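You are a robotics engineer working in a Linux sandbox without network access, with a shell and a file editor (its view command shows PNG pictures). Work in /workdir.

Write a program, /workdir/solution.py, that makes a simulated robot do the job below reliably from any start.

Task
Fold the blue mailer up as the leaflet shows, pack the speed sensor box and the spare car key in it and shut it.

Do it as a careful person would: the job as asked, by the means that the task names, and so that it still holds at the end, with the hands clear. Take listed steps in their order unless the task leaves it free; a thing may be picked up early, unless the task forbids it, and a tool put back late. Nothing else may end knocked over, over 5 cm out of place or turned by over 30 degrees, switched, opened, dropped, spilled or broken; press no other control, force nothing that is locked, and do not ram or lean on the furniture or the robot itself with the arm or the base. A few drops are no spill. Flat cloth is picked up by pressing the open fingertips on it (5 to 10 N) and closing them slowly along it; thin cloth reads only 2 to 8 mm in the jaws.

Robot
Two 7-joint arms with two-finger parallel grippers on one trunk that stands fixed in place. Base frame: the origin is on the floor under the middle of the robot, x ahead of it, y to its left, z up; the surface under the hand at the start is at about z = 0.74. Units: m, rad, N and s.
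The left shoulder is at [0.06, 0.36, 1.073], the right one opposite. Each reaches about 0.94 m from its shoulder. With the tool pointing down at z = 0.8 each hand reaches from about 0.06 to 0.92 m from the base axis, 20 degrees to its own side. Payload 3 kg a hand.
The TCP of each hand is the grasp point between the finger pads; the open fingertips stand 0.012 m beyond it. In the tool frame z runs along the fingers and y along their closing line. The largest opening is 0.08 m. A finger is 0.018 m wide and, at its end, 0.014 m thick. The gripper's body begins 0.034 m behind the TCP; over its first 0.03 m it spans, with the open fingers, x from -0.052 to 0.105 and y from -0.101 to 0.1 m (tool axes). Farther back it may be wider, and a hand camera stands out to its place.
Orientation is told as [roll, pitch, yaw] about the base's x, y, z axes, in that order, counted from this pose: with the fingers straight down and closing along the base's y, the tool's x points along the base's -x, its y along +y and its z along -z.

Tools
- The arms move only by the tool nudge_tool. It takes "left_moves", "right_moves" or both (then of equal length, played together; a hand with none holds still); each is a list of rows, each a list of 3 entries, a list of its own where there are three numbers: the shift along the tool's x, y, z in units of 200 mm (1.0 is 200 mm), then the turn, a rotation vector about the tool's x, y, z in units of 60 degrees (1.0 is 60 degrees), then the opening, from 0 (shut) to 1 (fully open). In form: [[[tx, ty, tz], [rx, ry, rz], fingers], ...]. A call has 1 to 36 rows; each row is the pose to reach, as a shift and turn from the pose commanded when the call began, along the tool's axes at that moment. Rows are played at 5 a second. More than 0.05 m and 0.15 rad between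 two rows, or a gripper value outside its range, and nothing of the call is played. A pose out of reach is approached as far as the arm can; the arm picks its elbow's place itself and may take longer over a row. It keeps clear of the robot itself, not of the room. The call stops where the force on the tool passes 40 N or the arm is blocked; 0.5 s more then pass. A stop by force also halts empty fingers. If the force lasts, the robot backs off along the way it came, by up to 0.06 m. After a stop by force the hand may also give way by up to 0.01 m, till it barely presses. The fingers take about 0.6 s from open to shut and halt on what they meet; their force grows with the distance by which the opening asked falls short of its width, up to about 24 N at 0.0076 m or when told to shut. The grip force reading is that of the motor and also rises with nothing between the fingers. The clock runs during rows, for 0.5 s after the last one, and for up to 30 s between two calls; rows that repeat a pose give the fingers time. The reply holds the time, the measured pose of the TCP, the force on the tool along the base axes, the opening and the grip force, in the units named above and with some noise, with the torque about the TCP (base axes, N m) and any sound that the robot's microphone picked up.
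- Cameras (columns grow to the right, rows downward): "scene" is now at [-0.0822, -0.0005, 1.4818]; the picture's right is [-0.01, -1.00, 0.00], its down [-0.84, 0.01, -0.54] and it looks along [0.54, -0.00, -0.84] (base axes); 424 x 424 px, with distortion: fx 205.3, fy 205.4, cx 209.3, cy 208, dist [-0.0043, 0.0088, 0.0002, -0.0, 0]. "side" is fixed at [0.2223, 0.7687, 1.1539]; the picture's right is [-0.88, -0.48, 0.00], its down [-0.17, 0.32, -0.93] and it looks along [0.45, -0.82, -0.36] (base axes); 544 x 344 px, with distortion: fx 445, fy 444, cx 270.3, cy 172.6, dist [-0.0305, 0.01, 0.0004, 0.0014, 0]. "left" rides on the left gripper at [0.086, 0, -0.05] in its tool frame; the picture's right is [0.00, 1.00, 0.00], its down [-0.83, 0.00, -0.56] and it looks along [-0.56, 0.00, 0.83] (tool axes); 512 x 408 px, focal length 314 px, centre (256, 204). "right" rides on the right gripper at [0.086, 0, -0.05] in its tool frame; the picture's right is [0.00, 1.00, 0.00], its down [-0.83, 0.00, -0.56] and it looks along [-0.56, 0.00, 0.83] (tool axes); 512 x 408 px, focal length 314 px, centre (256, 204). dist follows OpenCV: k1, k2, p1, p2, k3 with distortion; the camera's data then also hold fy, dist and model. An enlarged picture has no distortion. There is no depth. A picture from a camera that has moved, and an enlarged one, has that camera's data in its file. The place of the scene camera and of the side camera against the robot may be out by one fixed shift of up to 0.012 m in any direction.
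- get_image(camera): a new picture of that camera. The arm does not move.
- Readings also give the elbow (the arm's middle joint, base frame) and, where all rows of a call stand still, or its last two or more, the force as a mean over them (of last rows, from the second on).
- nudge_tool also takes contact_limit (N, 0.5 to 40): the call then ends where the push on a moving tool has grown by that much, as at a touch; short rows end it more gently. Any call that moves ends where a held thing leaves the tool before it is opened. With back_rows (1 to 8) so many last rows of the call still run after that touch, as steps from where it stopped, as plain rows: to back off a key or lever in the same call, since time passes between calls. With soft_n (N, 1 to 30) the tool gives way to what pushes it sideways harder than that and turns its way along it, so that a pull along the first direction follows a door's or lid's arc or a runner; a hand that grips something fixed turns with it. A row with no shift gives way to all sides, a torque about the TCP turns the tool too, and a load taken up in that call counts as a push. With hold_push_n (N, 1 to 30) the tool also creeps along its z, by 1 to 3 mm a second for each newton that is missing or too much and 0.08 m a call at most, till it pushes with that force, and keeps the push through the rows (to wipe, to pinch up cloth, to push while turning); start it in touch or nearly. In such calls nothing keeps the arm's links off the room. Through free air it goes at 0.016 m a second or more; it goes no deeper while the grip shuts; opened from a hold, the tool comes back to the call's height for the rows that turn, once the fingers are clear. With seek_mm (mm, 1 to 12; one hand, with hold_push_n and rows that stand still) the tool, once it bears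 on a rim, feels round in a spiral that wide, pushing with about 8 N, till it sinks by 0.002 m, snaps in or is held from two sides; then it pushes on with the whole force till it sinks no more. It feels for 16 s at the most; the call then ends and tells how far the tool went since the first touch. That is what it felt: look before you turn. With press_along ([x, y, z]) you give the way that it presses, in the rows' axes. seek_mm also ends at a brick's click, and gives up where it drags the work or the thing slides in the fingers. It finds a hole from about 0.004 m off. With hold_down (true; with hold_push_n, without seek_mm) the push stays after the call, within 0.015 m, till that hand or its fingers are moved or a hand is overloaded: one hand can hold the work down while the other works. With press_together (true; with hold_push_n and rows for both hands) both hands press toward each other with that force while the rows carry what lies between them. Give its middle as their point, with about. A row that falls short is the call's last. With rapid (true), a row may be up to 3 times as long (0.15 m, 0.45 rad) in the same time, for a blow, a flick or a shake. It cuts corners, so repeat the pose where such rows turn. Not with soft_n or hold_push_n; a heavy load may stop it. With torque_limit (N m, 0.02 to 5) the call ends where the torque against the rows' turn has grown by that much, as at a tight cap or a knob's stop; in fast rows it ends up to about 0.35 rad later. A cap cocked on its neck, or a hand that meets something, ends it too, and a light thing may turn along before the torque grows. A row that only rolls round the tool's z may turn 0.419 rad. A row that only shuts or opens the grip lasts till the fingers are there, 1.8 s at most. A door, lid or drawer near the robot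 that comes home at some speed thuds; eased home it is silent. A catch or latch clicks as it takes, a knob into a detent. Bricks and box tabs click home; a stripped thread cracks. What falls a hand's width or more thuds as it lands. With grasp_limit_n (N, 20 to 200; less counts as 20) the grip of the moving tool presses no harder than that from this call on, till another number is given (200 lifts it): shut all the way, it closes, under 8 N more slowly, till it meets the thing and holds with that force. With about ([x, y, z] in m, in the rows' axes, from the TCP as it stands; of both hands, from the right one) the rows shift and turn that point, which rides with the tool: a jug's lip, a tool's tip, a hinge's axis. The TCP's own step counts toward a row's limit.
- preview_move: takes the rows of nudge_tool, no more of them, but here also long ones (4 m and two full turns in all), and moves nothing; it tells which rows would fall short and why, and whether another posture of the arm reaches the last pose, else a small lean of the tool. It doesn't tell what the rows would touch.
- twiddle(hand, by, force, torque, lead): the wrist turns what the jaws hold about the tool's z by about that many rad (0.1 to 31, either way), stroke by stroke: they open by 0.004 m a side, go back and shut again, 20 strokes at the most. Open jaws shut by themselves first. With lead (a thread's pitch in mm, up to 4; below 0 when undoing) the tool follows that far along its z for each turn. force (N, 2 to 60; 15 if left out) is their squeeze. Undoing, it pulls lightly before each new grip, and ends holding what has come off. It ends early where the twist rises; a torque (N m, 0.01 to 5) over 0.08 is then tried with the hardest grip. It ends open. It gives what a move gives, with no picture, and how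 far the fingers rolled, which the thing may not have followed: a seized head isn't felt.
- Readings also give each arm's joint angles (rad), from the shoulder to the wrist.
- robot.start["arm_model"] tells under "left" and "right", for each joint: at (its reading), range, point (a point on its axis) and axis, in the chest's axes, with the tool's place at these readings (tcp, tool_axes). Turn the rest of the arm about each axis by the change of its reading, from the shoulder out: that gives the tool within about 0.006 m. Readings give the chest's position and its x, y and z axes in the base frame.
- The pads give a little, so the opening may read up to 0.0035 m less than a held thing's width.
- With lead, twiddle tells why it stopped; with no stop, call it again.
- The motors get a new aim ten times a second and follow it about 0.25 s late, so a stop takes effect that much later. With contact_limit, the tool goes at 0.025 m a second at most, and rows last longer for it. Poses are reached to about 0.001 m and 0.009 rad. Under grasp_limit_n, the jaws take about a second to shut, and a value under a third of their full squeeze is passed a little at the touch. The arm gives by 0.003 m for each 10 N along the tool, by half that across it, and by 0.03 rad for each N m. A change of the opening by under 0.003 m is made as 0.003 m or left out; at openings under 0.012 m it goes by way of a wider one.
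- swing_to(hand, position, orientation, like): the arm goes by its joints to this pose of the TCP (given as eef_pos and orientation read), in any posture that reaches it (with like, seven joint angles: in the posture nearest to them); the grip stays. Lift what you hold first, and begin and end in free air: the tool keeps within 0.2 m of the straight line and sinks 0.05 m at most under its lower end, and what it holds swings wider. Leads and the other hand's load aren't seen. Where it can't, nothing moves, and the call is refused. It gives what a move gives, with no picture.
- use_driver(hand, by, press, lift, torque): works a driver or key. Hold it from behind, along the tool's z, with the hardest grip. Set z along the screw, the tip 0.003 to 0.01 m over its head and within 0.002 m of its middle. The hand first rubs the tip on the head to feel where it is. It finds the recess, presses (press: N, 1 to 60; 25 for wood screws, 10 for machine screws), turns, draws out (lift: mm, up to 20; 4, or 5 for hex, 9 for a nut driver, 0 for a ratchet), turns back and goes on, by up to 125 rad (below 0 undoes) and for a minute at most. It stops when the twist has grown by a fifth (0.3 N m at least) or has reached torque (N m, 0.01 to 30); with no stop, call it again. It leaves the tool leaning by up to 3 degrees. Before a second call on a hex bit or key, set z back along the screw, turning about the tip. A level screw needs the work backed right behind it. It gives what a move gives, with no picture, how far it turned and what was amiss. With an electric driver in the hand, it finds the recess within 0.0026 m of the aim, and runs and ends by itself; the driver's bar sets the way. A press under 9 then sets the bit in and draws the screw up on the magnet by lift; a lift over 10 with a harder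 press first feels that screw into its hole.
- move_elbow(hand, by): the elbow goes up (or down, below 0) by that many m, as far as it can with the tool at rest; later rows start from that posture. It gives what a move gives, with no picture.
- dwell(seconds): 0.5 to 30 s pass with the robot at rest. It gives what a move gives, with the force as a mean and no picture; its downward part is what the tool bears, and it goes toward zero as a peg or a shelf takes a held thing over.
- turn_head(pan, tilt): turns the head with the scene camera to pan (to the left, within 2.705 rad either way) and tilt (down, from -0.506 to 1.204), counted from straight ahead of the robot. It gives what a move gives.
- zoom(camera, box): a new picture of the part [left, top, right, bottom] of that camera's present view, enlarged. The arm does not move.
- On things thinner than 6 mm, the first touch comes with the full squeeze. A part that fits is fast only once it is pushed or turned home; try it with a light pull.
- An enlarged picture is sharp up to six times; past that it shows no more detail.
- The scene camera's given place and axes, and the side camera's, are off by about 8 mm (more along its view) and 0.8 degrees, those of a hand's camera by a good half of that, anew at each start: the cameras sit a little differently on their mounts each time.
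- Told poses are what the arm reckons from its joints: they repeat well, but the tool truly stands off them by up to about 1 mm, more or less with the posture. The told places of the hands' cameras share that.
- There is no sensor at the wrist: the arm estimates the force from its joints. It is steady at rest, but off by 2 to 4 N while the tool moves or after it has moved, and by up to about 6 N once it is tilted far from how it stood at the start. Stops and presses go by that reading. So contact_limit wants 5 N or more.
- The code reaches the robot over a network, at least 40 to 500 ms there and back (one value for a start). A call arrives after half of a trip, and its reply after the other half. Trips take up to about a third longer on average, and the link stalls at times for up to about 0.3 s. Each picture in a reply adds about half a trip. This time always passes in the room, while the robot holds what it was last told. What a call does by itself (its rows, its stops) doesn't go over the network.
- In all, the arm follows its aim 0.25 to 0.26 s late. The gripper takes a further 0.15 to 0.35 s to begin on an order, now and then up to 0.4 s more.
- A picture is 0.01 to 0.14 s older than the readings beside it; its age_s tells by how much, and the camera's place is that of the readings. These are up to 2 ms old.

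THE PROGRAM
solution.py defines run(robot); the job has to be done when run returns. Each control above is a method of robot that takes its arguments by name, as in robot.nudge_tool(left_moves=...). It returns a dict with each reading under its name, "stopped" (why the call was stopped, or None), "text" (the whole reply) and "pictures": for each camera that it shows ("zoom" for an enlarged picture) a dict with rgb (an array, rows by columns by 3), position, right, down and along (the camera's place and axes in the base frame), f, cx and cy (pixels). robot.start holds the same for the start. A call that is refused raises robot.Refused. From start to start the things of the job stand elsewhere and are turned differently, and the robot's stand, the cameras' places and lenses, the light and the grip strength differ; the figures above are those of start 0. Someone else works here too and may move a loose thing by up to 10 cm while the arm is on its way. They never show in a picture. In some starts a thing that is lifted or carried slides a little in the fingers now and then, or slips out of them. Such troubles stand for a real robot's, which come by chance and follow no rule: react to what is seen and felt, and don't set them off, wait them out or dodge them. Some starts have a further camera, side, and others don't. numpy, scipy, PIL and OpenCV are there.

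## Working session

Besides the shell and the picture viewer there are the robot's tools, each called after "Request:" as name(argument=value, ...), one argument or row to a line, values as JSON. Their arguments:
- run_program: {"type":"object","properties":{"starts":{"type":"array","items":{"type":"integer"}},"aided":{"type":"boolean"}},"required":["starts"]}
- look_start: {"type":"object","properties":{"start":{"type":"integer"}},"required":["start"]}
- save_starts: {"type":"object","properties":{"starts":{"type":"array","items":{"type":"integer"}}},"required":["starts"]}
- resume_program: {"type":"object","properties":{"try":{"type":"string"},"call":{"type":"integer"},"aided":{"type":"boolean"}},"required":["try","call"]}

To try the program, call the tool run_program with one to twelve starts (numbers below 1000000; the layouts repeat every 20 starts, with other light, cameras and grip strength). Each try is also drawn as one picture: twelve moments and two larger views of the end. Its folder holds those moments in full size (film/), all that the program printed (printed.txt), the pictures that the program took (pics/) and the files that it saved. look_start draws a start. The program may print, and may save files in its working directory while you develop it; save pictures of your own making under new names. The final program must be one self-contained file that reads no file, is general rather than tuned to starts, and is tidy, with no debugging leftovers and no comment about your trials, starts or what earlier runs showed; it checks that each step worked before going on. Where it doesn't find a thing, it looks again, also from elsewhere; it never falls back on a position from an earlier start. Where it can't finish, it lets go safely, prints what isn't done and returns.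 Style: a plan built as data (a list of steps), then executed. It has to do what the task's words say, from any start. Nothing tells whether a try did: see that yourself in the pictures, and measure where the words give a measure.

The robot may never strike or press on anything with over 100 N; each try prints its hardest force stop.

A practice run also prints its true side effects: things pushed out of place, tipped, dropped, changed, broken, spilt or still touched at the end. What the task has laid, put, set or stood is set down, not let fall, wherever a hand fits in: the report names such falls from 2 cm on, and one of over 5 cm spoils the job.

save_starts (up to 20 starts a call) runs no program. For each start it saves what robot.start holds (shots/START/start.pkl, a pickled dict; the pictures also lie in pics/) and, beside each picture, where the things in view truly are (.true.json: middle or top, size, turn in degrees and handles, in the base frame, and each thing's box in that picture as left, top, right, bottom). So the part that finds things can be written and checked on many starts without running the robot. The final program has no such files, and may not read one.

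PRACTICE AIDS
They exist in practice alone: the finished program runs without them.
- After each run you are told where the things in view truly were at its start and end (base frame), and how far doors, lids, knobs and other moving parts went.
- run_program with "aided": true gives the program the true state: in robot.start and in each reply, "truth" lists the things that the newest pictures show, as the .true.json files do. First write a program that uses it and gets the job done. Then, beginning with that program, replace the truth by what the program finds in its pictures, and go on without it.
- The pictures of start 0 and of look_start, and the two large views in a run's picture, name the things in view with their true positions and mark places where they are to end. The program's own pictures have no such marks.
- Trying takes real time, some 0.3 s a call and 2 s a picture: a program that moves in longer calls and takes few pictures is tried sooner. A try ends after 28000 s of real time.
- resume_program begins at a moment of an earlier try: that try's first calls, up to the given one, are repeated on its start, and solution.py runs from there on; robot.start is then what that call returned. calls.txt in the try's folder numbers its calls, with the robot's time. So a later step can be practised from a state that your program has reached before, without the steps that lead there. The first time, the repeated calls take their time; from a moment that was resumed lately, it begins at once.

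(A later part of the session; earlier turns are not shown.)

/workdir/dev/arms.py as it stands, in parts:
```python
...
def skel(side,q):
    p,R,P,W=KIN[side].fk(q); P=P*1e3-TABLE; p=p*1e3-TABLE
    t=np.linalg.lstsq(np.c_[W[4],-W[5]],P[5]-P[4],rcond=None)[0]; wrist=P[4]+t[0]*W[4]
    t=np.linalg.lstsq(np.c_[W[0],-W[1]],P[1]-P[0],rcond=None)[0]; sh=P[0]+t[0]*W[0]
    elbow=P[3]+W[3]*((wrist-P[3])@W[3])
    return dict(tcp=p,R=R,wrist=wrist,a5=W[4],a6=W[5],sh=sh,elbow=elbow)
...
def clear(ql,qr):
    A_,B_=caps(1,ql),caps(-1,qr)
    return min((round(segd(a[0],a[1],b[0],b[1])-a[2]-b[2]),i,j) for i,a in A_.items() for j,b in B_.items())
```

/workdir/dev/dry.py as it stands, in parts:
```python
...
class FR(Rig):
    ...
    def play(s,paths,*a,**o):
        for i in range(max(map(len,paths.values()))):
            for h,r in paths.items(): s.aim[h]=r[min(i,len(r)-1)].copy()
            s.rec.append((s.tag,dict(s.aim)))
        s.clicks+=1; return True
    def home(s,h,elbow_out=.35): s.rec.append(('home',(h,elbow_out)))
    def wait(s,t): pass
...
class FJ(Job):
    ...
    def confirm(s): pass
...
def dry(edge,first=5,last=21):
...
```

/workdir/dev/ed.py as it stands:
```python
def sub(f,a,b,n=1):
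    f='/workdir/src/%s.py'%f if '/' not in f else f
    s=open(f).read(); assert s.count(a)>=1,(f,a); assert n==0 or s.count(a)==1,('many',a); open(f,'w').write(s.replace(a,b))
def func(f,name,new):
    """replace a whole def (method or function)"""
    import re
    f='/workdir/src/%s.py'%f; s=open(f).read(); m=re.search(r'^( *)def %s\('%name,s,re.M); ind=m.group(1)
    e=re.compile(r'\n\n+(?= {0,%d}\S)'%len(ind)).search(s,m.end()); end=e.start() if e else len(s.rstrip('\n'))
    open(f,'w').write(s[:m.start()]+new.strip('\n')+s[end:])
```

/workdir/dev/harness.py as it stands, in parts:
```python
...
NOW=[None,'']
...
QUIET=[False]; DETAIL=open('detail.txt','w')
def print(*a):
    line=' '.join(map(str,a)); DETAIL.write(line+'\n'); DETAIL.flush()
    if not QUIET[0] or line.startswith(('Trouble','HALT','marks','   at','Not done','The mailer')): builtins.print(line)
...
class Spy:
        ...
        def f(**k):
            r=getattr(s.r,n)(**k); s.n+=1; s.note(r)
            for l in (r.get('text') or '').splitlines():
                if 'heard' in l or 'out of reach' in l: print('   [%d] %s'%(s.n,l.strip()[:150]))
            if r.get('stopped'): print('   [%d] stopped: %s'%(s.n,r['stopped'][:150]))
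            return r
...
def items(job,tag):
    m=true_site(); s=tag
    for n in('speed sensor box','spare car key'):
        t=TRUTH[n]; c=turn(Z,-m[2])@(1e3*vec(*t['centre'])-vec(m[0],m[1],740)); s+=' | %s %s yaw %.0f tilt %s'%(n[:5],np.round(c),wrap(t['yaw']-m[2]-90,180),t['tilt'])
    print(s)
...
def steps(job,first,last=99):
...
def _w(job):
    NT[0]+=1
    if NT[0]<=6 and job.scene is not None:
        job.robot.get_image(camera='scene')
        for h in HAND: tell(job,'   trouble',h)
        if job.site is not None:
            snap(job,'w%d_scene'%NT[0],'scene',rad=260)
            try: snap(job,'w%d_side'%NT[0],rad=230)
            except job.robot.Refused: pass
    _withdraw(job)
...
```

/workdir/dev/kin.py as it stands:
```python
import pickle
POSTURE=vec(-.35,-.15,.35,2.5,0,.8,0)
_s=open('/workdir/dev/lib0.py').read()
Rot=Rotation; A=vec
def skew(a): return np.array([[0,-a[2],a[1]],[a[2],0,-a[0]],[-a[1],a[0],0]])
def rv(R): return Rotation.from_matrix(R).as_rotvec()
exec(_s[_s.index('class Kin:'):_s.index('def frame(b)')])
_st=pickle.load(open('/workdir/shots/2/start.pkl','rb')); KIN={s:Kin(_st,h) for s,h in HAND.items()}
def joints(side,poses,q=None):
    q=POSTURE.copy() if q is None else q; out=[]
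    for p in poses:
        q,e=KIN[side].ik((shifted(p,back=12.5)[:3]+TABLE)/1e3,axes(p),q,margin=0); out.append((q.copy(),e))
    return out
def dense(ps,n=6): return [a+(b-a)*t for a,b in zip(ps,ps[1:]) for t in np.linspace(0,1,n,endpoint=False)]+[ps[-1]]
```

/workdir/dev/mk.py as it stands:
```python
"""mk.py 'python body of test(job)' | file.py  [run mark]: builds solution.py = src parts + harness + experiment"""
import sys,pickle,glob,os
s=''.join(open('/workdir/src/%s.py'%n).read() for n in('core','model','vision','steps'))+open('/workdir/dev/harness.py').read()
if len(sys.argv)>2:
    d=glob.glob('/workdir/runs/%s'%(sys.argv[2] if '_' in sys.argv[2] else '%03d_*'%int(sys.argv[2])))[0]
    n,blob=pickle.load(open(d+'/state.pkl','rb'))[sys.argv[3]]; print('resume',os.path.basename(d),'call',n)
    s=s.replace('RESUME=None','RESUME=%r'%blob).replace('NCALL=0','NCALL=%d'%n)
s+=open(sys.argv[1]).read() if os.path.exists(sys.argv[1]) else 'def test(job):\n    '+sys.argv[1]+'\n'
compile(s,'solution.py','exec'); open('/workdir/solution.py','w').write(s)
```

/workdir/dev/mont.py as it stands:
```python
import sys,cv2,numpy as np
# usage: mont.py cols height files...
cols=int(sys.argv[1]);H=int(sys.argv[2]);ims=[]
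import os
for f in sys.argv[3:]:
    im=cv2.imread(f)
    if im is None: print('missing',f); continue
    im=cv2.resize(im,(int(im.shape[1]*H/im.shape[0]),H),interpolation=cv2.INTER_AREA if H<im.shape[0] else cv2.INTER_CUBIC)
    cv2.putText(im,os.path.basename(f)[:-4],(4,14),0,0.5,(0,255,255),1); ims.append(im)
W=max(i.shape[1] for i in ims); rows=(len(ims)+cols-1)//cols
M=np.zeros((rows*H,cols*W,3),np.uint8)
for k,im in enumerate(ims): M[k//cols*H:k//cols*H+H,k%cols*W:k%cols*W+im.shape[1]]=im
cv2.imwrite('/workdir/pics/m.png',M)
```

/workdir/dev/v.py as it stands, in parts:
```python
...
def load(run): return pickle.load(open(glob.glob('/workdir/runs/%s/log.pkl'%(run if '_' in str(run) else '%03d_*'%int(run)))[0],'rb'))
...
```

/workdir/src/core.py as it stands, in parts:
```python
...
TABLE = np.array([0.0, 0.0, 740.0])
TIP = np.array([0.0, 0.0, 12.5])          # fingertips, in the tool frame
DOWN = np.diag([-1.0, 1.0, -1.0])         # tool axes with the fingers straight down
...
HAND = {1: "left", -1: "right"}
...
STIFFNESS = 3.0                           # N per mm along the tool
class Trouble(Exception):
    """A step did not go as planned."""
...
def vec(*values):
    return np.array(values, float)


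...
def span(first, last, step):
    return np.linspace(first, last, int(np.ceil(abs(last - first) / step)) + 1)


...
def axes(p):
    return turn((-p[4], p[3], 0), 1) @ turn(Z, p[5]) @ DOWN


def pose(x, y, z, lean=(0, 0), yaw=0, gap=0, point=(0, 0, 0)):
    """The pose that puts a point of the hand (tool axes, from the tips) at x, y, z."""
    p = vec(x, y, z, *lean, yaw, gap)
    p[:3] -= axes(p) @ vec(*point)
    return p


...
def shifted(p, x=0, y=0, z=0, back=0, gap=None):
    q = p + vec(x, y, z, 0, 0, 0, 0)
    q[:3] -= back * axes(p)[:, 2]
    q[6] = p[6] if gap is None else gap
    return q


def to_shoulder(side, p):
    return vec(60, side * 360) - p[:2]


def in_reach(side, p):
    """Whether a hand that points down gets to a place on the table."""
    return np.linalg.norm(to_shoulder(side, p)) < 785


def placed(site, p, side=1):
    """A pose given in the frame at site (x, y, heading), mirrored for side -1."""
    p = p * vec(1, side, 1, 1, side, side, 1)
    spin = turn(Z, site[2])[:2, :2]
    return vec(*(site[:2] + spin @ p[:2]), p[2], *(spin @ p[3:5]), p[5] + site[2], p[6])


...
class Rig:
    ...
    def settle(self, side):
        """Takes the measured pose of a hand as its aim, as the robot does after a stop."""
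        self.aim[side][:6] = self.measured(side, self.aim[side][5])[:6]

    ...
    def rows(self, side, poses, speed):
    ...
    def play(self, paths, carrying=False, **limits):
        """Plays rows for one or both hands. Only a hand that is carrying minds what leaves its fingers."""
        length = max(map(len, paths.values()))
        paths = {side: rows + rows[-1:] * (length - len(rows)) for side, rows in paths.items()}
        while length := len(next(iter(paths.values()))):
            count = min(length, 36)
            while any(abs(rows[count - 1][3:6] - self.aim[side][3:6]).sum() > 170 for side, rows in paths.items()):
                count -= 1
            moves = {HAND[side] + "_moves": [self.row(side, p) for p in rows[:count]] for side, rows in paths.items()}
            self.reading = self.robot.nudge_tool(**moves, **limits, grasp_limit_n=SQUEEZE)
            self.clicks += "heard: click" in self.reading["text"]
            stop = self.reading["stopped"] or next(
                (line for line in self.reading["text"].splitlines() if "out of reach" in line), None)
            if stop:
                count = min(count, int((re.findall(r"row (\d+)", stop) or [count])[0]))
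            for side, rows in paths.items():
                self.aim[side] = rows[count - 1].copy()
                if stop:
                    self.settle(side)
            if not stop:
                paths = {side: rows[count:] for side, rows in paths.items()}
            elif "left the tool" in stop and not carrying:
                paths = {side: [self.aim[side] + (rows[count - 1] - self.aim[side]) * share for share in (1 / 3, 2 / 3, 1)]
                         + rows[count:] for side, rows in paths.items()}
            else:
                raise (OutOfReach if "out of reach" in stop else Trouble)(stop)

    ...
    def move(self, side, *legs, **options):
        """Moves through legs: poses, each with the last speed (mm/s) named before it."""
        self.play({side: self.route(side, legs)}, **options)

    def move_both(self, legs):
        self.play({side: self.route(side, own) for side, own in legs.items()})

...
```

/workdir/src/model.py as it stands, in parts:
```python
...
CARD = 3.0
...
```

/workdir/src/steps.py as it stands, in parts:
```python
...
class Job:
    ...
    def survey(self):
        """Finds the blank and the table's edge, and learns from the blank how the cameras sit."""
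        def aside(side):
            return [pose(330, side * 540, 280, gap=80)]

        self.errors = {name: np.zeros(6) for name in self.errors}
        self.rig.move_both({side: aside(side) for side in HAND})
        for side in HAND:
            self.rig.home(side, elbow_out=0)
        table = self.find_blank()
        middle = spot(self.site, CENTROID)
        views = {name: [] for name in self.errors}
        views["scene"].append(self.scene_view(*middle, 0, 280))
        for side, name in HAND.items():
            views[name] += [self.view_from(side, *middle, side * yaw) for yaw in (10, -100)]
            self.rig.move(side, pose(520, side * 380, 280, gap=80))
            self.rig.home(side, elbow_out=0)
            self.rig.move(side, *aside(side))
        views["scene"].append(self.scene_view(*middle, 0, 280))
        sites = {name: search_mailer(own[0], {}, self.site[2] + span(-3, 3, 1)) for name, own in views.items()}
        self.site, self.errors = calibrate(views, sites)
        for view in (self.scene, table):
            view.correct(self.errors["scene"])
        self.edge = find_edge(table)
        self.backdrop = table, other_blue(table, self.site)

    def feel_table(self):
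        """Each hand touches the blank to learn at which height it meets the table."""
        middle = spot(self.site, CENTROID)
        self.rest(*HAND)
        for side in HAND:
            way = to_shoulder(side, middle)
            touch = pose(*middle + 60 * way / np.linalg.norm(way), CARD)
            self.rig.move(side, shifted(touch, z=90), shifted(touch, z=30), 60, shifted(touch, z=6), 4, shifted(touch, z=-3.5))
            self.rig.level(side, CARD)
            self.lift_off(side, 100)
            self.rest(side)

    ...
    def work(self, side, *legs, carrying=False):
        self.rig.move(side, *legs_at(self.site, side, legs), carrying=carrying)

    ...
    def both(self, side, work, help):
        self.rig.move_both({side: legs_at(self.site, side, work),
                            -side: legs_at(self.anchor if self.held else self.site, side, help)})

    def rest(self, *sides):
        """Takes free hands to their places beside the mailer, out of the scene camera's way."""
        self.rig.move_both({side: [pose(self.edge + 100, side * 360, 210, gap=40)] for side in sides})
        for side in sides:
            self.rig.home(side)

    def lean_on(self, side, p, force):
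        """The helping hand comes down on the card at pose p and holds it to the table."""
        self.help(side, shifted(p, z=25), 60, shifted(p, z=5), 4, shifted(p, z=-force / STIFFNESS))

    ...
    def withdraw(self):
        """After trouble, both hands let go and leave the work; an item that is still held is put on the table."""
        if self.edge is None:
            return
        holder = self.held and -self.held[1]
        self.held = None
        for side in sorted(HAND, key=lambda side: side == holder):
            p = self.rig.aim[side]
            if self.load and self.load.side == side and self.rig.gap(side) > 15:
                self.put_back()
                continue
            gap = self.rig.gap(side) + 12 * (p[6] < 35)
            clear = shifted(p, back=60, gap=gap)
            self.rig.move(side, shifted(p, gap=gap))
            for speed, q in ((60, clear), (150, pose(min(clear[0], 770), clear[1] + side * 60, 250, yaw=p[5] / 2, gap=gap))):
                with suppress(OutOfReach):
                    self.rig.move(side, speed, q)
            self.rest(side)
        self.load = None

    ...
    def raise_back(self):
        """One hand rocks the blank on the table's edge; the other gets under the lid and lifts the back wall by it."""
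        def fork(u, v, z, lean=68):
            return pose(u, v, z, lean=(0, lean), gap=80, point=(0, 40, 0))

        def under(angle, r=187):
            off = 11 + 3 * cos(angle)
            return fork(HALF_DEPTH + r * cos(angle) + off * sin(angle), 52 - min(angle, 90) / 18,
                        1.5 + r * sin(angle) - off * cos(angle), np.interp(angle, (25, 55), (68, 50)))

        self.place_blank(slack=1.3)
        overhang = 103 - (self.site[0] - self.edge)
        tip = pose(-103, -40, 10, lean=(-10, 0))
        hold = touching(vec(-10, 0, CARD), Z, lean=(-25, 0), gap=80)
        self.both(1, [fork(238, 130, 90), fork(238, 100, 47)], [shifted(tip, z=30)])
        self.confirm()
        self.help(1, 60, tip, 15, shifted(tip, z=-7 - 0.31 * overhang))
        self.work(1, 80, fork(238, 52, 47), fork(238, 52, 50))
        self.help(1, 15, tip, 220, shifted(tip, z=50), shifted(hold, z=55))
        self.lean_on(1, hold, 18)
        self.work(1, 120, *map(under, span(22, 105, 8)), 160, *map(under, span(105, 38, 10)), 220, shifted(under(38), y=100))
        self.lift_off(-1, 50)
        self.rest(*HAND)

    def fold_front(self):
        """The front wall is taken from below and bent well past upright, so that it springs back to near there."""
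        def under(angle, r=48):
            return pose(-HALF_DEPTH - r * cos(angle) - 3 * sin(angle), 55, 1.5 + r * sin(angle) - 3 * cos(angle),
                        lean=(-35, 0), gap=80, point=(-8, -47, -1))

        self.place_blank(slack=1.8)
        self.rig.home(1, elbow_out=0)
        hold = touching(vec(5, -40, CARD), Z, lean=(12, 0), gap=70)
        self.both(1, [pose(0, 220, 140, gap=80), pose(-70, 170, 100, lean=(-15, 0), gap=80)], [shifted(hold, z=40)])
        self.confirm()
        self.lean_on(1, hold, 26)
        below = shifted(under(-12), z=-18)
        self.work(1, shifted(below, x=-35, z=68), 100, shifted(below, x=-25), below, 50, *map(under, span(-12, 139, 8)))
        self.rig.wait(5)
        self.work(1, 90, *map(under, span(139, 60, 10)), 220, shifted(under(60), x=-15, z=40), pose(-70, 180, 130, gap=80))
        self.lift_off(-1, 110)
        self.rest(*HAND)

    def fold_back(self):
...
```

```bash
cd /workdir && cat > /tmp/q.py <<'EOF'
exec(open('/workdir/dev/arms.py').read())
np.set_printoptions(precision=1,suppress=True,linewidth=200)
L=pickle.load(open('runs/084_start105/log.pkl','rb'))
e=[e for e in L if e[0]=='q' and e[1]==104][0]; print(clear(np.array(e[3]),np.array(e[4]))); k=skel(1,np.array(e[3])); print({n:k[n] for n in('tcp','wrist','elbow')}); k=skel(-1,np.array(e[4])); print({n:k[n] for n in('tcp','wrist','elbow')})
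for d in sorted(glob.glob('runs/08[14]*')):
    L=pickle.load(open(d+'/log.pkl','rb')); st=5 if '081' in d else 6
    Q=[e for e in L if e[0]=='q' and e[2]==st]
    i=[i for i,e in enumerate(Q) if e[6][2]>15][0]
    print(d[5:],np.round(Q[i][6]),np.round(Q[i+1][6]),np.array(Q[i][3]),np.array(Q[i+1][3]),np.array(Q[i+2][3]))
EOF
python3 /tmp/q.py; python3 dev/mont.py 2 420 runs/084_start105/w1_scene.png runs/084_start105/w1_side.png
```

```text
(76, 'palm', 'cam')
{'tcp': array([313.2,  91. ,  41.7]), 'wrist': array([203.2, 179.3, 216.8]), 'elbow': array([-42.5, 109.2, 515.1])}
{'tcp': array([465.7, -47.4,  16.7]), 'wrist': array([ 445.2, -107.1,  232.6]), 'elbow': array([ 292.1, -282.1,  549.1])}
081_start13 [-9. -6. 25.] [-5. -2. 24.] [ 0.2  0.   0.2  2.8 -1.   0.1  1.3] [ 1.7  0.8 -0.8  2.7 -0.1 -0.5  1.1] [ 1.7  0.8 -0.8  2.7 -0.1 -0.5  1.1]
081_start22 [-6. -4. 22.] [-3. -1. 22.] [ 0.1  0.   0.3  2.8 -1.   0.1  1.4] [ 1.8  0.8 -1.   2.7 -0.3 -0.4  1.4] [ 1.8  0.8 -1.   2.7 -0.3 -0.4  1.4]
081_start26 [-8. -6. 25.] [-4. -2. 22.] [ 0.2  0.   0.2  2.8 -1.   0.1  1.3] [ 1.7  0.8 -0.9  2.7 -0.2 -0.5  1.2] [ 1.7  0.8 -0.9  2.7 -0.2 -0.5  1.2]
081_start27 [-8. -4. 26.] [-4. -0. 23.] [ 0.1  0.   0.2  2.8 -1.   0.1  1.3] [ 1.7  0.8 -0.9  2.7 -0.2 -0.5  1.2] [ 1.7  0.8 -0.9  2.7 -0.2 -0.5  1.2]
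081_start32 [-6. -2. 20.] [-4.  0. 19.] [ 0.6  0.1 -0.2  2.7 -0.8  0.1  1.1] [ 1.5  0.8 -0.8  2.6 -0.  -0.4  1. ] [ 1.5  0.8 -0.8  2.6 -0.  -0.4  1. ]
084_start100 [-9. -6. 24.] [-5. -1. 22.] [ 0.2  0.   0.2  2.8 -1.   0.1  1.3] [-0.9  1.4  1.2  2.6 -2.4  1.4  1.8] [-0.9  1.4  1.2  2.6 -2.4  1.4  1.8]
084_start101 [-10.  -5.  24.] [-4. -0. 20.] [ 0.3  0.1  0.1  2.7 -0.8  0.1  1.1] [-0.8  1.3  1.2  2.5 -2.3  1.2  1.8] [-0.8  1.3  1.2  2.5 -2.3  1.2  1.8]
084_start103 [-10.  -5.  23.] [-5. -2. 22.] [ 0.2  0.   0.2  2.8 -0.9  0.1  1.2] [-0.9  1.4  1.2  2.6 -2.4  1.4  1.8] [-0.9  1.4  1.2  2.6 -2.4  1.4  1.8]
084_start104 [-7. -4. 22.] [-2.  1. 19.] [ 0.2  0.1  0.2  2.7 -0.9  0.1  1.3] [ 1.5  0.8 -0.8  2.6 -0.  -0.4  1. ] [ 1.5  0.8 -0.8  2.6 -0.  -0.4  1. ]
084_start105 [-7. -8. 27.] [-0.  4.  7.] [-0.   0.   0.4  2.8 -1.   0.1  1.4] [ 2.2  0.8 -1.1  2.9 -0.3 -0.4  1.7] [ 2.2  0.8 -1.1  2.9 -0.3 -0.4  1.7]
084_start108 [-5. -2. 21.] [-3.  0. 21.] [ 0.6  0.1 -0.2  2.7 -0.8  0.1  1.1] [ 1.5  0.8 -0.8  2.6 -0.  -0.4  1. ] [ 1.5  0.8 -0.8  2.6 -0.  -0.4  1. ]
084_start109 [-7. -5. 23.] [-2. -1. 21.] [ 0.5  0.1 -0.1  2.7 -0.8  0.1  1.1] [ 1.5  0.7 -0.8  2.6  0.  -0.4  0.9] [ 1.5  0.7 -0.7  2.6  0.  -0.4  0.9]
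084_start111 [-10.  -4.  25.] [-6. -1. 22.] [ 0.1  0.   0.3  2.8 -1.   0.1  1.4] [ 1.8  0.8 -1.   2.7 -0.3 -0.5  1.4] [ 1.8  0.8 -1.   2.7 -0.3 -0.5  1.4]
```

View /workdir/pics/m.png

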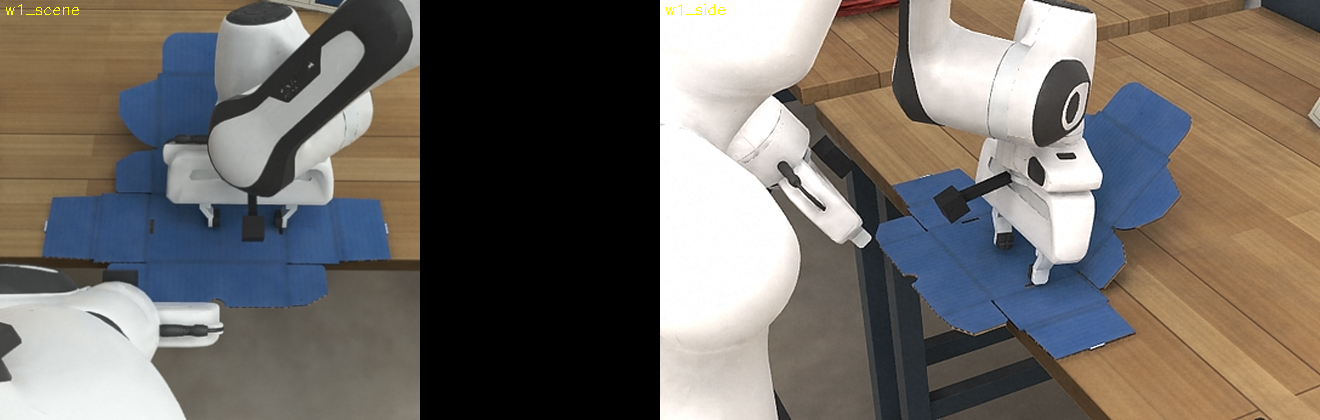

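```bash
cd /workdir && cat > /tmp/q.py <<'EOF'
import pickle,glob,numpy as np
np.set_printoptions(precision=1,suppress=True,linewidth=200)
for d in sorted(glob.glob('runs/084*'))[:4]+sorted(glob.glob('runs/084*'))[5:]:
    L=pickle.load(open(d+'/log.pkl','rb'))
    Q=[e for e in L if e[0]=='q' and e[2]==7]
    i=[i for i,e in enumerate(Q) if e[6][2]>15][0]
    print(d[5:],*[np.round(Q[j][6]).astype(int) for j in range(i-1,i+4)])
EOF
python3 /tmp/q.py; awk '/^== 11/,/^== 12/' runs/084_start109/detail.txt | cut -c1-190;  awk '/^== 15/,/^== 16/' runs/084_start108/detail.txt | cut -c1-150 | grep -v 'fit mis'; python3 dev/mont.py 2 400 runs/084_start109/w1_scene.png runs/084_start109/w1_side.png
```

```text
084_start100 [ 0 -1  0] [-5 -1 25] [-5 -1 24] [-4 -1 24] [-4 -1 24]
084_start101 [0 0 1] [-6  2 22] [-6  2 24] [-6  2 24] [-6  2 24]
084_start103 [-1  0  0] [-7 -2 24] [-7 -2 25] [-6 -2 24] [-6 -2 24]
084_start104 [2 1 0] [-5 -1 22] [-5 -1 22] [-4 -1 21] [-4 -1 22]
084_start108 [ 0 -1  1] [-6 -1 24] [-6 -1 25] [-5  0 24] [-5  0 24]
084_start109 [ 3 -2 -2] [-5 -3 22] [-5 -3 22] [-5 -2 22] [-5 -2 22]
084_start111 [-1 -1  0] [-8  2 24] [-8  2 24] [-7  2 23] [-7  2 23]
== 11 stand_back t402 n170 front 88 back 86 fearL 91 bearL 88 fearR 94 bearR 85 | 602 0 0 | j1 -0.2 0.1
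   [182] stopped: stopped in row 12 (right hand): the force on the tool passed its limit at 40 N (the readings are from after the stop); the commanded pose is now the m
Trouble at 'fold over and lock the right wall': stopped in row 12 (right hand): the force on the tool passed its limit at 40 N (the readings are from after the stop); the commanded pose is n
   trouble t434 n183 front 90 back 84 fearL 91 bearL 88 fearR 90 bearR 90 outerR 90 topR 70 innerR 108 | 601 0 0 | j1 -0.2 0.5 | lag [-0.2  0.1  1.7] F [-0. -0. -1.] gap 2.8
   trouble t434 n183 front 90 back 84 fearL 91 bearL 88 fearR 90 bearR 90 outerR 90 topR 70 innerR 108 | 601 0 0 | j1 -0.2 0.5 | lag [0. 0. 0.] F [ 3. -1. -0.] gap 10.6
   fit mis 0.000 err [ 2.4 -0.7 -0.2] back 0 front -1 bearL 0 bearR 4 fearL -1 fearR 2 outerR 0 topR 21 innerR -17
   [207] heard: click
   fit mis 0.000 err [ 2.1  0.  -0.1] back 0 front -2 bearL 0 bearR 0 fearL -1 fearR 3 outerR 0 topR 11 innerR -8
== 12 fold_side t485 n211 back 88 fearL 91 bearL 88 | 604 -1 0 | j1 -0.2 -0.2
== 15 settle_sensor t609 n250  | 604 1 1 | j1 0.1 0.1
    | speed [ 31. -12.  13.] yaw 0 tilt 0 | spare [ -58. -439.    8.] yaw -1 tilt 0
   item spare err [ 3.2 -0.1  3.7]
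   item spare err [ 2.5 -0.2 -0. ]
   pick 0.016
   slippage 0.0
   [266] stopped: stopped in row 6 (right hand): the held thing left the tool; the commanded pose is now the measured one
Trouble at 'pack the spare car key': stopped in row 6 (right hand): the held thing left the tool; the commanded pose is now the measured one
   trouble t627 n267  | 604 1 1 | j1 0.1 0.5 | lag [ 0.1  0.1 -0.1] F [0. 2. 0.] gap 40.0
   trouble t627 n267  | 604 1 1 | j1 0.1 0.5 | lag [0. 0. 0.] F [ 0. -1.  1.] gap 0.0
   item spare err [ 2.6  1.2 -4.1]
   item spare err [2.6 1.3 0.1]
   item spare err [ 1.8  3.1 -0.1]
   pick 0.003
   item spare err [ 1.6  2.8 -0.2]
   item spare err [ 1.9 -0.9  3.4]
   item spare err [ 2.2 -0.9 -0.2]
   pick 0.025
   slippage 0.0
   slippage 0.0
== 16 pack_key t749 n348  | 600 -2 0 | j1 0.0 0.2
```

```bash
cd /workdir && cat > /tmp/e.py <<'EOF'
exec(open('/workdir/dev/ed.py').read())
sub('core','''def to_shoulder(side, p):
    return vec(60, side * 360) - p[:2]


def in_reach(side, p):
    """Whether a hand that points down gets to a place on the table."""
    return np.linalg.norm(to_shoulder(side, p)) < 785
''','''def inward(side, p):
    """The level direction from a place to the shoulder on that side."""
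    way = SHOULDER * (1, side) - p[:2]
    return way / np.linalg.norm(way)


def in_reach(side, p):
    """Whether a hand that points down gets to a place on the table."""
    return np.linalg.norm(SHOULDER * (1, side) - p[:2]) < 785
''')
sub('core','''TIP = np.array''','''SHOULDER = np.array([60.0, 360.0])        # the left one, from above
TIP = np.array''')
sub('core','''            for side, rows in paths.items():
                self.aim[side] = rows[count - 1].copy()
                if stop:
                    self.settle(side)
''','''            for side, name in HAND.items():
                if side in paths:
                    self.aim[side] = paths[side][count - 1].copy()
                if stop and (side in paths or name + " hand" in stop):
                    self.settle(side)
''')
sub('steps','''            way = to_shoulder(side, middle)
            touch = pose(*middle + 60 * way / np.linalg.norm(way), CARD)
''','''            touch = pose(*middle + 60 * inward(side, middle), CARD)
''')
func('steps','rest','''
    def rest(self, *sides):
        """Takes free hands to their places beside the mailer, out of the scene camera's way."""
        places = {side: pose(self.edge + 100, side * 360, 210, gap=40) for side in sides}
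        with suppress(OutOfReach):
            self.rig.move_both({side: [place] for side, place in places.items()})
        for side, place in places.items():
            self.rig.swing(side, place)
''')
func('core','home','''
    def swing(self, side, p, elbow_out=0.35):
        """Takes a free hand to a pose by its joints, with the elbow up and turned out by that many rad."""
        self.reading = self.robot.swing_to(
            hand=HAND[side], position=((shifted(p, back=TIP[2])[:3] + self.table[side]) / 1000).tolist(),
            orientation=Rotation.from_matrix(axes(p) @ DOWN).as_euler("xyz").tolist(),
            like=[-elbow_out, -0.15, elbow_out, 2.5, 0.0, 0.8, 0.0])
        self.aim[side] = p

    def set_elbow(self, side, elbow_out):
        self.swing(side, self.aim[side], elbow_out)
''')
sub('steps','self.rig.home(side, elbow_out=','self.rig.set_elbow(side, ',0)
sub('steps','self.rig.home(1, elbow_out=','self.rig.set_elbow(1, ',0)
func('steps','lean_on','''
    def lean_on(self, p, force):
        """The right hand comes down on the card at pose p and holds it to the table.

        It aims a little askew, since the arm gives outward and the way it leans, which would shove the card."""
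        p = placed(self.site, p)
        askew = force * (0.04 * inward(-1, p) - 0.002 * p[3:5])
        self.rig.move(-1, shifted(p, z=25), 60, shifted(p, z=5), 4, p, shifted(p, *askew, -force / STIFFNESS))
''')
sub('steps','self.lean_on(1, hold,','self.lean_on(hold,',0)
sub('steps','''        self.both(1, [pose(0, 220, 140, gap=80), pose(-70, 170, 100, lean=(-15, 0), gap=80)], [shifted(hold, z=40)])
        self.confirm()
        self.lean_on(hold, 26)
        below = shifted(under(-12), z=-18)
        self.work(1, shifted(below, x=-35, z=68), 100, shifted(below, x=-25), below, 50, *map(under, span(-12, 139, 8)))
''','''        below = shifted(under(-12), z=-18)
        self.both(1, [pose(0, 220, 140, gap=80), pose(-70, 170, 100, lean=(-15, 0), gap=80)], [shifted(hold, z=40)])
        self.confirm()
        self.work(1, 120, shifted(below, x=-35, z=68), 100, shifted(below, x=-25))
        self.lean_on(hold, 26)
        self.work(1, 100, below, 50, *map(under, span(-12, 139, 8)))
''')
sub('steps','''            for speed, q in ((60, clear), (150, pose(min(clear[0], 770), clear[1] + side * 60, 250, yaw=p[5] / 2, gap=gap))):
''','''            above = pose(np.clip(clear[0], 400, 770), clear[1] + side * 80, 250, yaw=p[5] / 2, gap=gap)
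            for speed, q in ((60, clear), (150, above)):
''')
sub('/workdir/dev/dry.py',"    def home(s,h,elbow_out=.35): s.rec.append(('home',(h,elbow_out)))","    def swing(s,h,p,elbow_out=.35): s.aim[h]=p; s.rec.append(('home',(h,elbow_out)))")
EOF
python3 /tmp/e.py && grep -n "home" src/*.py; python3 dev/dry.py 408 525 2>&1 | cut -c1-150 | grep -E "edge|raise_back|fold_front|fold_back|ERR|Error"
```

```text
edge 408
5 raise_back far 599 near 296 j6 -0.06 clear (18, 'cam', 'l7') 
6 fold_front far 467 near (269, (314, 92, 33, -35, 0, 0)) j6 0.12 clear (13, 'palm', 'cam') 
7 fold_back far 597 near 333 j6 0.04 clear (19, 'palm', 'cap') 
edge 525
5 raise_back far (695, (808, 27, 84, 0, 68, 0)) near 399 j6 0.17 clear (18, 'cam', 'l7') 
6 fold_front far 564 near 352 j6 -0.01 clear (12, 'palm', 'cam') 
7 fold_back far (707, (817, 28, 76, 0, 30, 0)) near 437 j6 0.24 clear (74, 'palm', 'cap') 
```

```bash
cd /workdir && cat > dev/fault.py <<'EOF'
# injects one stop per step (first attempt) at a random slow row
import random
def test(job):
    QUIET[0]=True
    rnd=random.Random(int(1e4*abs(job.robot.start['left_eef_pos'][0]))+SEED); play=job.rig.play; st={}
    def p(paths,*a,**o):
        i=NOW[1]; n=max(map(len,paths.values()))
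        if i in STEPS and i not in st: st[i]=rnd.randint(3,STEPS[i])
        if st.get(i,0)>0 and sys._getframe(2).f_code.co_name not in('rest','withdraw','look_inside','view_from'):
            if st[i]<=n:
                k=st[i]; st[i]=0; play({s:v[:k] for s,v in paths.items()},*a,**o)
                for s in paths: job.rig.settle(s) if np.linalg.norm(job.rig.lag(s))<0.8 else None
                raise Trouble('injected in %s row %d/%d'%([f.name for f in traceback.extract_stack() if f.name not in('p','move','work','help','both','move_both')][-1],k,n))
            st[i]-=n
        return play(paths,*a,**o)
    job.rig.play=p
    steps(job,FIRST,LAST)
SEED=0; FIRST,LAST=0,99
STEPS={4:40,5:90,6:85,7:85,8:40,9:110,10:110,11:45,12:160,13:160,14:90,15:70,16:60,17:75,18:85,19:45,20:90}
EOF
sed -i 's/if NT\[0\]<=6 and/if NT[0]<=24 and/' dev/harness.py; python3 dev/mk.py dev/fault.py
```

```text
(no output)
```

Request:
run_program(
  starts=[105,114,116],
  aided=true,
)

```text
start 105: the program ran to its end; ended at 1046 s after 610 calls; force stops 0; side effects: speed sensor box was let fall 3 cm into its place; picture: runs/085_start105/film.png
truly, at the start (base frame, m): blue mailer middle [0.57, -0.122, 0.741], turned -150.0 degrees; speed sensor box middle [0.569, 0.211, 0.75], turned -163.0 degrees; blue mailer inside top [0.572, -0.126, 0.743], turned -150.0 degrees; spare car key middle [0.549, -0.449, 0.748], turned 28.0 degrees; blue mailer left front ear middle [0.623, 0.001, 0.741], turned to -0.0 degrees (shut 90.0, open 0.0); blue mailer front wall middle [0.529, -0.051, 0.741], turned to 0.0 degrees (shut 90.0, open 0.0); blue mailer right back ear middle [0.517, -0.245, 0.741], turned to 0.0 degrees (shut 90.0, open 0.0); blue mailer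 right lid wing middle [0.565, -0.312, 0.741], turned to 0.0 degrees (shut 90.0, open 0.0); blue mailer right inner wall middle [0.409, -0.215, 0.741], turned to -0.0 degrees (shut 90.0, open 0.0); blue mailer left outer wall middle [0.673, -0.063, 0.741], turned to -0.0 degrees (shut 90.0, open 0.0); blue mailer right wall top middle [0.437, -0.198, 0.741], turned to -0.0 degrees (shut 90.0, open 0.0); blue mailer left wall top middle [0.702, -0.046, 0.741], turned to -0.0 degrees (shut 90.0, open 0.0); blue mailer right outer wall middle [0.467, -0.181, 0.741], turned to -0.0 degrees (shut 90.0, open 0.0); blue mailer left inner wall middle [0.731, -0.03, 0.741], turned to -0.0 degrees (shut 90.0, open 0.0); blue mailer right front ear middle [0.437, -0.106, 0.741], turned to -0.0 degrees (shut 90.0, open 0.0); blue mailer back wall middle [0.611, -0.193, 0.741], turned to -0.0 degrees (shut 90.0, open 0.0)
truly, at the end (base frame, m): blue mailer middle [0.622, -0.008, 0.741], turned -80.0 degrees; speed sensor box middle [0.653, -0.014, 0.753], turned 100.0 degrees; blue mailer inside top [0.626, -0.007, 0.743], turned -80.0 degrees; spare car key middle [0.64, -0.307, 0.748], turned 100.0 degrees; blue mailer left lid wing middle [0.657, 0.099, 0.852], turned to -1.2 degrees (shut 90.0, open 0.0); blue mailer right wall top middle [0.637, -0.091, 0.803], turned to 80.7 degrees (shut 90.0, open 0.0); blue mailer right lid wing middle [0.691, -0.096, 0.853], turned to -1.3 degrees (shut 90.0, open 0.0); blue mailer left wall top middle [0.607, 0.076, 0.803], turned to 83.7 degrees (shut 90.0, open 0.0); blue mailer right front ear middle [0.608, -0.096, 0.771], turned to 89.5 degrees (shut 90.0, open 0.0); blue mailer right outer wall middle [0.637, -0.095, 0.772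], turned to 89.6 degrees (shut 90.0, open 0.0); blue mailer left outer wall middle [0.607, 0.08, 0.772], turned to 89.6 degrees (shut 90.0, open 0.0); blue mailer right inner wall middle [0.636, -0.088, 0.774], turned to 98.5 degrees (shut 90.0, open 0.0); blue mailer left inner wall middle [0.608, 0.073, 0.774], turned to 95.6 degrees (shut 90.0, open 0.0); blue mailer right back ear middle [0.665, -0.086, 0.771], turned to 89.5 degrees (shut 90.0, open 0.0); blue mailer tuck flap middle [0.674, 0.002, 0.929], turned to 0.7 degrees (shut 90.0, open 0.0); blue mailer front wall middle [0.571, -0.016, 0.772], turned to 89.9 degrees (shut 90.0, open 0.0)
truly, parts that move: blue mailer left front ear turns from 90 (shut) to 0 (open) degrees: -0 at the start, -0 to 160.9 on the way, 89.5 at the end; blue mailer front wall turns from 90 (shut) to 0 (open) degrees: 0 at the start, -2.5 to 134.2 on the way, 89.9 at the end; blue mailer right back ear turns from 90 (shut) to 0 (open) degrees: 0 at the start, -35.4 to 151.5 on the way, 89.5 at the end; blue mailer right lid wing turns from 90 (shut) to 0 (open) degrees: 0 at the start, -1.3 to 0.6 on the way, -1.3 at the end; blue mailer right inner wall turns from 90 (shut) to 0 (open) degrees: -0 at the start, -0 to 110.7 on the way, 98.5 at the end; blue mailer left outer wall turns from 90 (shut) to 0 (open) degrees: -0 at the start, -0 to 89.9 on the way, 89.6 at the end; blue mailer right wall top turns from 90 (shut) to 0 (open) degrees: -0 at the start, -0.3 to 97.6 on the way, 80.7 at the end; blue mailer left wall top turns from 90 (shut) to 0 (open) degrees: -0 at the start, -0 to 98.6 on the way, 83.7 at the end
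Trouble at 'slide the blank to the table's edge': injected in slide_toward row 27/52
Trouble at 'raise the back wall': injected in raise_back row 6/13
Trouble at 'fold up the front wall': injected in lean_on row 20/22
Trouble at 'fold up the back wall': injected in lean_on row 9/22
Trouble at 'draw the mailer onto the table': injected in hold_front row 6/17
Trouble at 'fold in the left ears': injected in fold_ears row 2/49
Trouble at 'fold in the right ears': injected in fold_ears row 7/29
Trouble at 'stand the back wall upright': injected in stand_back row 22/32
Trouble at 'fold over and lock the right wall': injected in hold_front row 4/5
Trouble at 'fold over and lock the left wall': injected in let_go row 8/14
Trouble at 'pack the speed sensor box': injected in let_go row 6/14
Trouble at 'settle it at the back wall': injected in settle_sensor row 27/34
Trouble at 'pack the spare car key': injected in pick row 3/3
Trouble at 'pack the spare car key': the spare car key slides in the fingers
Trouble at 'pack the spare car key': the spare car key slides in the fingers
Trouble at 'pack the spare car key': the spare car key slides in the fingers
HALT Trouble('gave up')
   at [('run', 1470), ('test', 1545), ('steps', 1461)]
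marks 0:0 1:22 2:33 3:50 4:67 5:104 6:152 7:194 8:227 9:252 10:284 11:322 12:339 13:381 14:418 15:461 16:499 end:610

start 114: the program ran to its end; ended at 340 s after 185 calls; force stops 0; side effects: none; picture: runs/085_start114/film.png
truly, at the start (base frame, m): blue mailer middle [0.624, -0.086, 0.741], turned -100.0 degrees; speed sensor box middle [0.709, 0.259, 0.75], turned -161.0 degrees; blue mailer inside top [0.628, -0.087, 0.743], turned -100.0 degrees; spare car key middle [0.793, -0.319, 0.748], turned -53.0 degrees; blue mailer left front ear middle [0.563, 0.034, 0.741], turned to -0.0 degrees (shut 90.0, open 0.0); blue mailer left inner wall middle [0.656, 0.097, 0.741], turned to -0.0 degrees (shut 90.0, open 0.0); blue mailer left wall top middle [0.651, 0.064, 0.741], turned to -0.0 degrees (shut 90.0, open 0.0); blue mailer left outer wall middle [0.645, 0.031, 0.741], turned to -0.0 degrees (shut 90.0, open 0.0); blue mailer front wall middle [0.544, -0.072, 0.741], turned to 0.0 degrees (shut 90.0, open 0.0); blue mailer left back ear middle [0.722, 0.006, 0.741], turned to 0.0 degrees (shut 90.0, open 0.0); blue mailer back wall middle [0.705, -0.101, 0.741], turned to -0.0 degrees (shut 90.0, open 0.0); blue mailer left lid wing middle [0.801, -0.017, 0.741], turned to 0.0 degrees (shut 90.0, open 0.0); blue mailer right front ear middle [0.526, -0.178, 0.741], turned to -0.0 degrees (shut 90.0, open 0.0)
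truly, at the end (base frame, m): blue mailer middle [0.557, -0.003, 0.742], turned -90.0 degrees; speed sensor box middle [0.724, 0.44, 0.75], turned 180.0 degrees; blue mailer inside top [0.561, -0.003, 0.743], turned -90.0 degrees; spare car key middle [0.604, -0.441, 0.748], turned 90.0 degrees; blue mailer right inner wall middle [0.557, -0.189, 0.744], turned to 1.1 degrees (shut 90.0, open 0.0); blue mailer left inner wall middle [0.556, 0.183, 0.742], turned to -0.2 degrees (shut 90.0, open 0.0); blue mailer right wall top middle [0.557, -0.156, 0.742], turned to 1.0 degrees (shut 90.0, open 0.0); blue mailer left wall top middle [0.557, 0.15, 0.742], turned to -0.3 degrees (shut 90.0, open 0.0); blue mailer right outer wall middle [0.557, -0.122, 0.742], turned to 0.5 degrees (shut 90.0, open 0.0); blue mailer left outer wall middle [0.557, 0.116, 0.742], turned to 0.3 degrees (shut 90.0, open 0.0); blue mailer right back ear middle [0.637, -0.11, 0.742], turned to 0.3 degrees (shut 90.0, open 0.0); blue mailer left back ear middle [0.637, 0.105, 0.742], turned to 0.1 degrees (shut 90.0, open 0.0); blue mailer right lid wing middle [0.719, -0.102, 0.742], turned to 0.5 degrees (shut 90.0, open 0.0); blue mailer left lid wing middle [0.719, 0.096, 0.742], turned to 0.0 degrees (shut 90.0, open 0.0); blue mailer right front ear middle [0.476, -0.111, 0.741], turned to 0.0 degrees (shut 90.0, open 0.0); blue mailer left front ear middle [0.476, 0.104, 0.742], turned to 0.3 degrees (shut 90.0, open 0.0)
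truly, parts that move: blue mailer left front ear turns from 90 (shut) to 0 (open) degrees: -0 at the start, -0.7 to 0.7 on the way, 0.3 at the end; blue mailer left inner wall turns from 90 (shut) to 0 (open) degrees: -0 at the start, -0.2 to -0 on the way, -0.2 at the end; blue mailer left wall top turns from 90 (shut) to 0 (open) degrees: -0 at the start, -0.4 to -0 on the way, -0.3 at the end; blue mailer left outer wall turns from 90 (shut) to 0 (open) degrees: -0 at the start, -0 to 0.4 on the way, 0.3 at the end; blue mailer front wall turns from 90 (shut) to 0 (open) degrees: 0 at the start, 0 to 0.1 on the way, 0 at the end; blue mailer left back ear turns from 90 (shut) to 0 (open) degrees: 0 at the start, 0 to 0.1 on the way, 0.1 at the end; blue mailer back wall turns from 90 (shut) to 0 (open) degrees: -0 at the start, -0.2 to -0 on the way, -0.2 at the end; blue mailer left lid wing turns from 90 (shut) to 0 (open) degrees: 0 at the start, 0 to 0 on the way, 0 at the end
Trouble at 'slide the blank to the table's edge': injected in slide_toward row 22/31
Trouble at 'raise the back wall': injected in raise_back row 6/55
Trouble at 'raise the back wall': left hand out of reach, approached as far as the arm can: row 3 (row 3: joint 7 at its end (1 is at the shoulder); short by 0.005 m and 0.105 rad)
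Trouble at 'raise the back wall': left hand out of reach, approached as far as the arm can: row 3 (row 3: joint 7 at its end (1 is at the shoulder); short by 0.005 m and 0.105 rad)
Trouble at 'raise the back wall': left hand out of reach, approached as far as the arm can: row 3 (row 3: joint 7 at its end (1 is at the shoulder); short by 0.005 m and 0.105 rad)
HALT Trouble('gave up')
   at [('run', 1470), ('test', 1545), ('steps', 1461)]
marks 0:0 1:22 2:33 3:50 4:67 5:94 end:185

start 116: the program ran to its end; ended at 910 s after 443 calls; force stops 1, the hardest at 40 N; side effects: none; picture: runs/085_start116/film.png
truly, at the start (base frame, m): blue mailer middle [0.715, 0.102, 0.741], turned 37.0 degrees; speed sensor box middle [0.834, 0.367, 0.75], turned -4.0 degrees; blue mailer inside top [0.713, 0.105, 0.743], turned 37.0 degrees; spare car key middle [0.659, -0.177, 0.748], turned 143.0 degrees; blue mailer left front ear middle [0.678, -0.027, 0.741], turned to -0.0 degrees (shut 90.0, open 0.0); blue mailer left inner wall middle [0.567, -0.01, 0.741], turned to -0.0 degrees (shut 90.0, open 0.0); blue mailer left wall top middle [0.593, 0.01, 0.741], turned to -0.0 degrees (shut 90.0, open 0.0); blue mailer left outer wall middle [0.62, 0.03, 0.741], turned to -0.0 degrees (shut 90.0, open 0.0); blue mailer front wall middle [0.765, 0.037, 0.741], turned to 0.0 degrees (shut 90.0, open 0.0); blue mailer left back ear middle [0.581, 0.101, 0.741], turned to 0.0 degrees (shut 90.0, open 0.0)
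truly, at the end (base frame, m): blue mailer middle [0.635, 0.008, 0.741], turned -88.0 degrees; speed sensor box middle [0.725, 0.44, 0.75], turned 0.0 degrees; blue mailer inside top [0.639, 0.009, 0.743], turned -88.0 degrees; spare car key middle [0.606, -0.441, 0.748], turned -90.0 degrees; blue mailer left inner wall middle [0.629, 0.194, 0.742], turned to 0.0 degrees (shut 90.0, open 0.0); blue mailer right inner wall middle [0.641, -0.177, 0.742], turned to 0.2 degrees (shut 90.0, open 0.0); blue mailer left lid wing middle [0.716, 0.11, 0.847], turned to -1.4 degrees (shut 90.0, open 0.0); blue mailer left wall top middle [0.63, 0.161, 0.742], turned to 0.0 degrees (shut 90.0, open 0.0); blue mailer right wall top middle [0.64, -0.144, 0.742], turned to -0.1 degrees (shut 90.0, open 0.0); blue mailer right lid wing middle [0.723, -0.088, 0.848], turned to -1.2 degrees (shut 90.0, open 0.0); blue mailer left outer wall middle [0.631, 0.127, 0.742], turned to 0.1 degrees (shut 90.0, open 0.0); blue mailer left back ear middle [0.671, 0.099, 0.776], turned to 79.8 degrees (shut 90.0, open 0.0); blue mailer left front ear middle [0.597, 0.09, 0.774], turned to 96.3 degrees (shut 90.0, open 0.0); blue mailer right outer wall middle [0.639, -0.111, 0.742], turned to 0.1 degrees (shut 90.0, open 0.0); blue mailer right front ear middle [0.603, -0.076, 0.774], turned to 93.6 degrees (shut 90.0, open 0.0); blue mailer right back ear middle [0.676, -0.077, 0.776], turned to 86.5 degrees (shut 90.0, open 0.0)
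truly, parts that move: blue mailer left front ear turns from 90 (shut) to 0 (open) degrees: -0 at the start, -0.4 to 162.5 on the way, 96.3 at the end; blue mailer left inner wall turns from 90 (shut) to 0 (open) degrees: -0 at the start, -0 to 0.1 on the way, 0 at the end; blue mailer left wall top turns from 90 (shut) to 0 (open) degrees: -0 at the start, -0 to 0.1 on the way, 0 at the end; blue mailer left outer wall turns from 90 (shut) to 0 (open) degrees: -0 at the start, -0.3 to 0.2 on the way, 0.1 at the end; blue mailer front wall turns from 90 (shut) to 0 (open) degrees: 0 at the start, -2.1 to 134.4 on the way, 78.6 at the end; blue mailer left back ear turns from 90 (shut) to 0 (open) degrees: 0 at the start, -31.6 to 135.3 on the way, 79.8 at the end; blue mailer left lid wing turns from 90 (shut) to 0 (open) degrees: 0 at the start, -1.5 to 0 on the way, -1.4 at the end; blue mailer back wall turns from 90 (shut) to 0 (open) degrees: -0 at the start, -0.5 to 149.3 on the way, 73.1 at the end
Trouble at 'slide the blank to the table's edge': injected in slide_toward row 3/45
Trouble at 'raise the back wall': injected in lean_on row 16/18
Trouble at 'fold up the front wall': injected in lean_on row 13/22
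Trouble at 'fold up the back wall': injected in lean_on row 12/22
Trouble at 'draw the mailer onto the table': injected in draw_to row 1/1
Trouble at 'fold in the left ears': injected in fold_ears row 40/49
Trouble at 'fold in the left ears': the left back ear stands at 77 degrees
Trouble at 'fold in the right ears': injected in fold_ears row 22/29
Trouble at 'stand the back wall upright': right hand out of reach, approached as far as the arm can: row 10 (row 10: the arm is stretched; short by 0.011 m and 0.0 rad)
Trouble at 'stand the back wall upright': injected in hold_front row 7/17
Trouble at 'stand the back wall upright': right hand out of reach, approached as far as the arm can: row 10 (row 10: the arm is stretched; short by 0.007 m and 0.0 rad)
Trouble at 'stand the back wall upright': right hand out of reach, approached as far as the arm can: row 10 (row 10: the arm is stretched; short by 0.012 m and 0.0 rad)
HALT Trouble('gave up')
   at [('run', 1470), ('test', 1545), ('steps', 1461)]
marks 0:0 1:22 2:33 3:50 4:67 5:110 6:159 7:201 8:234 9:263 10:325 11:363 end:443
```

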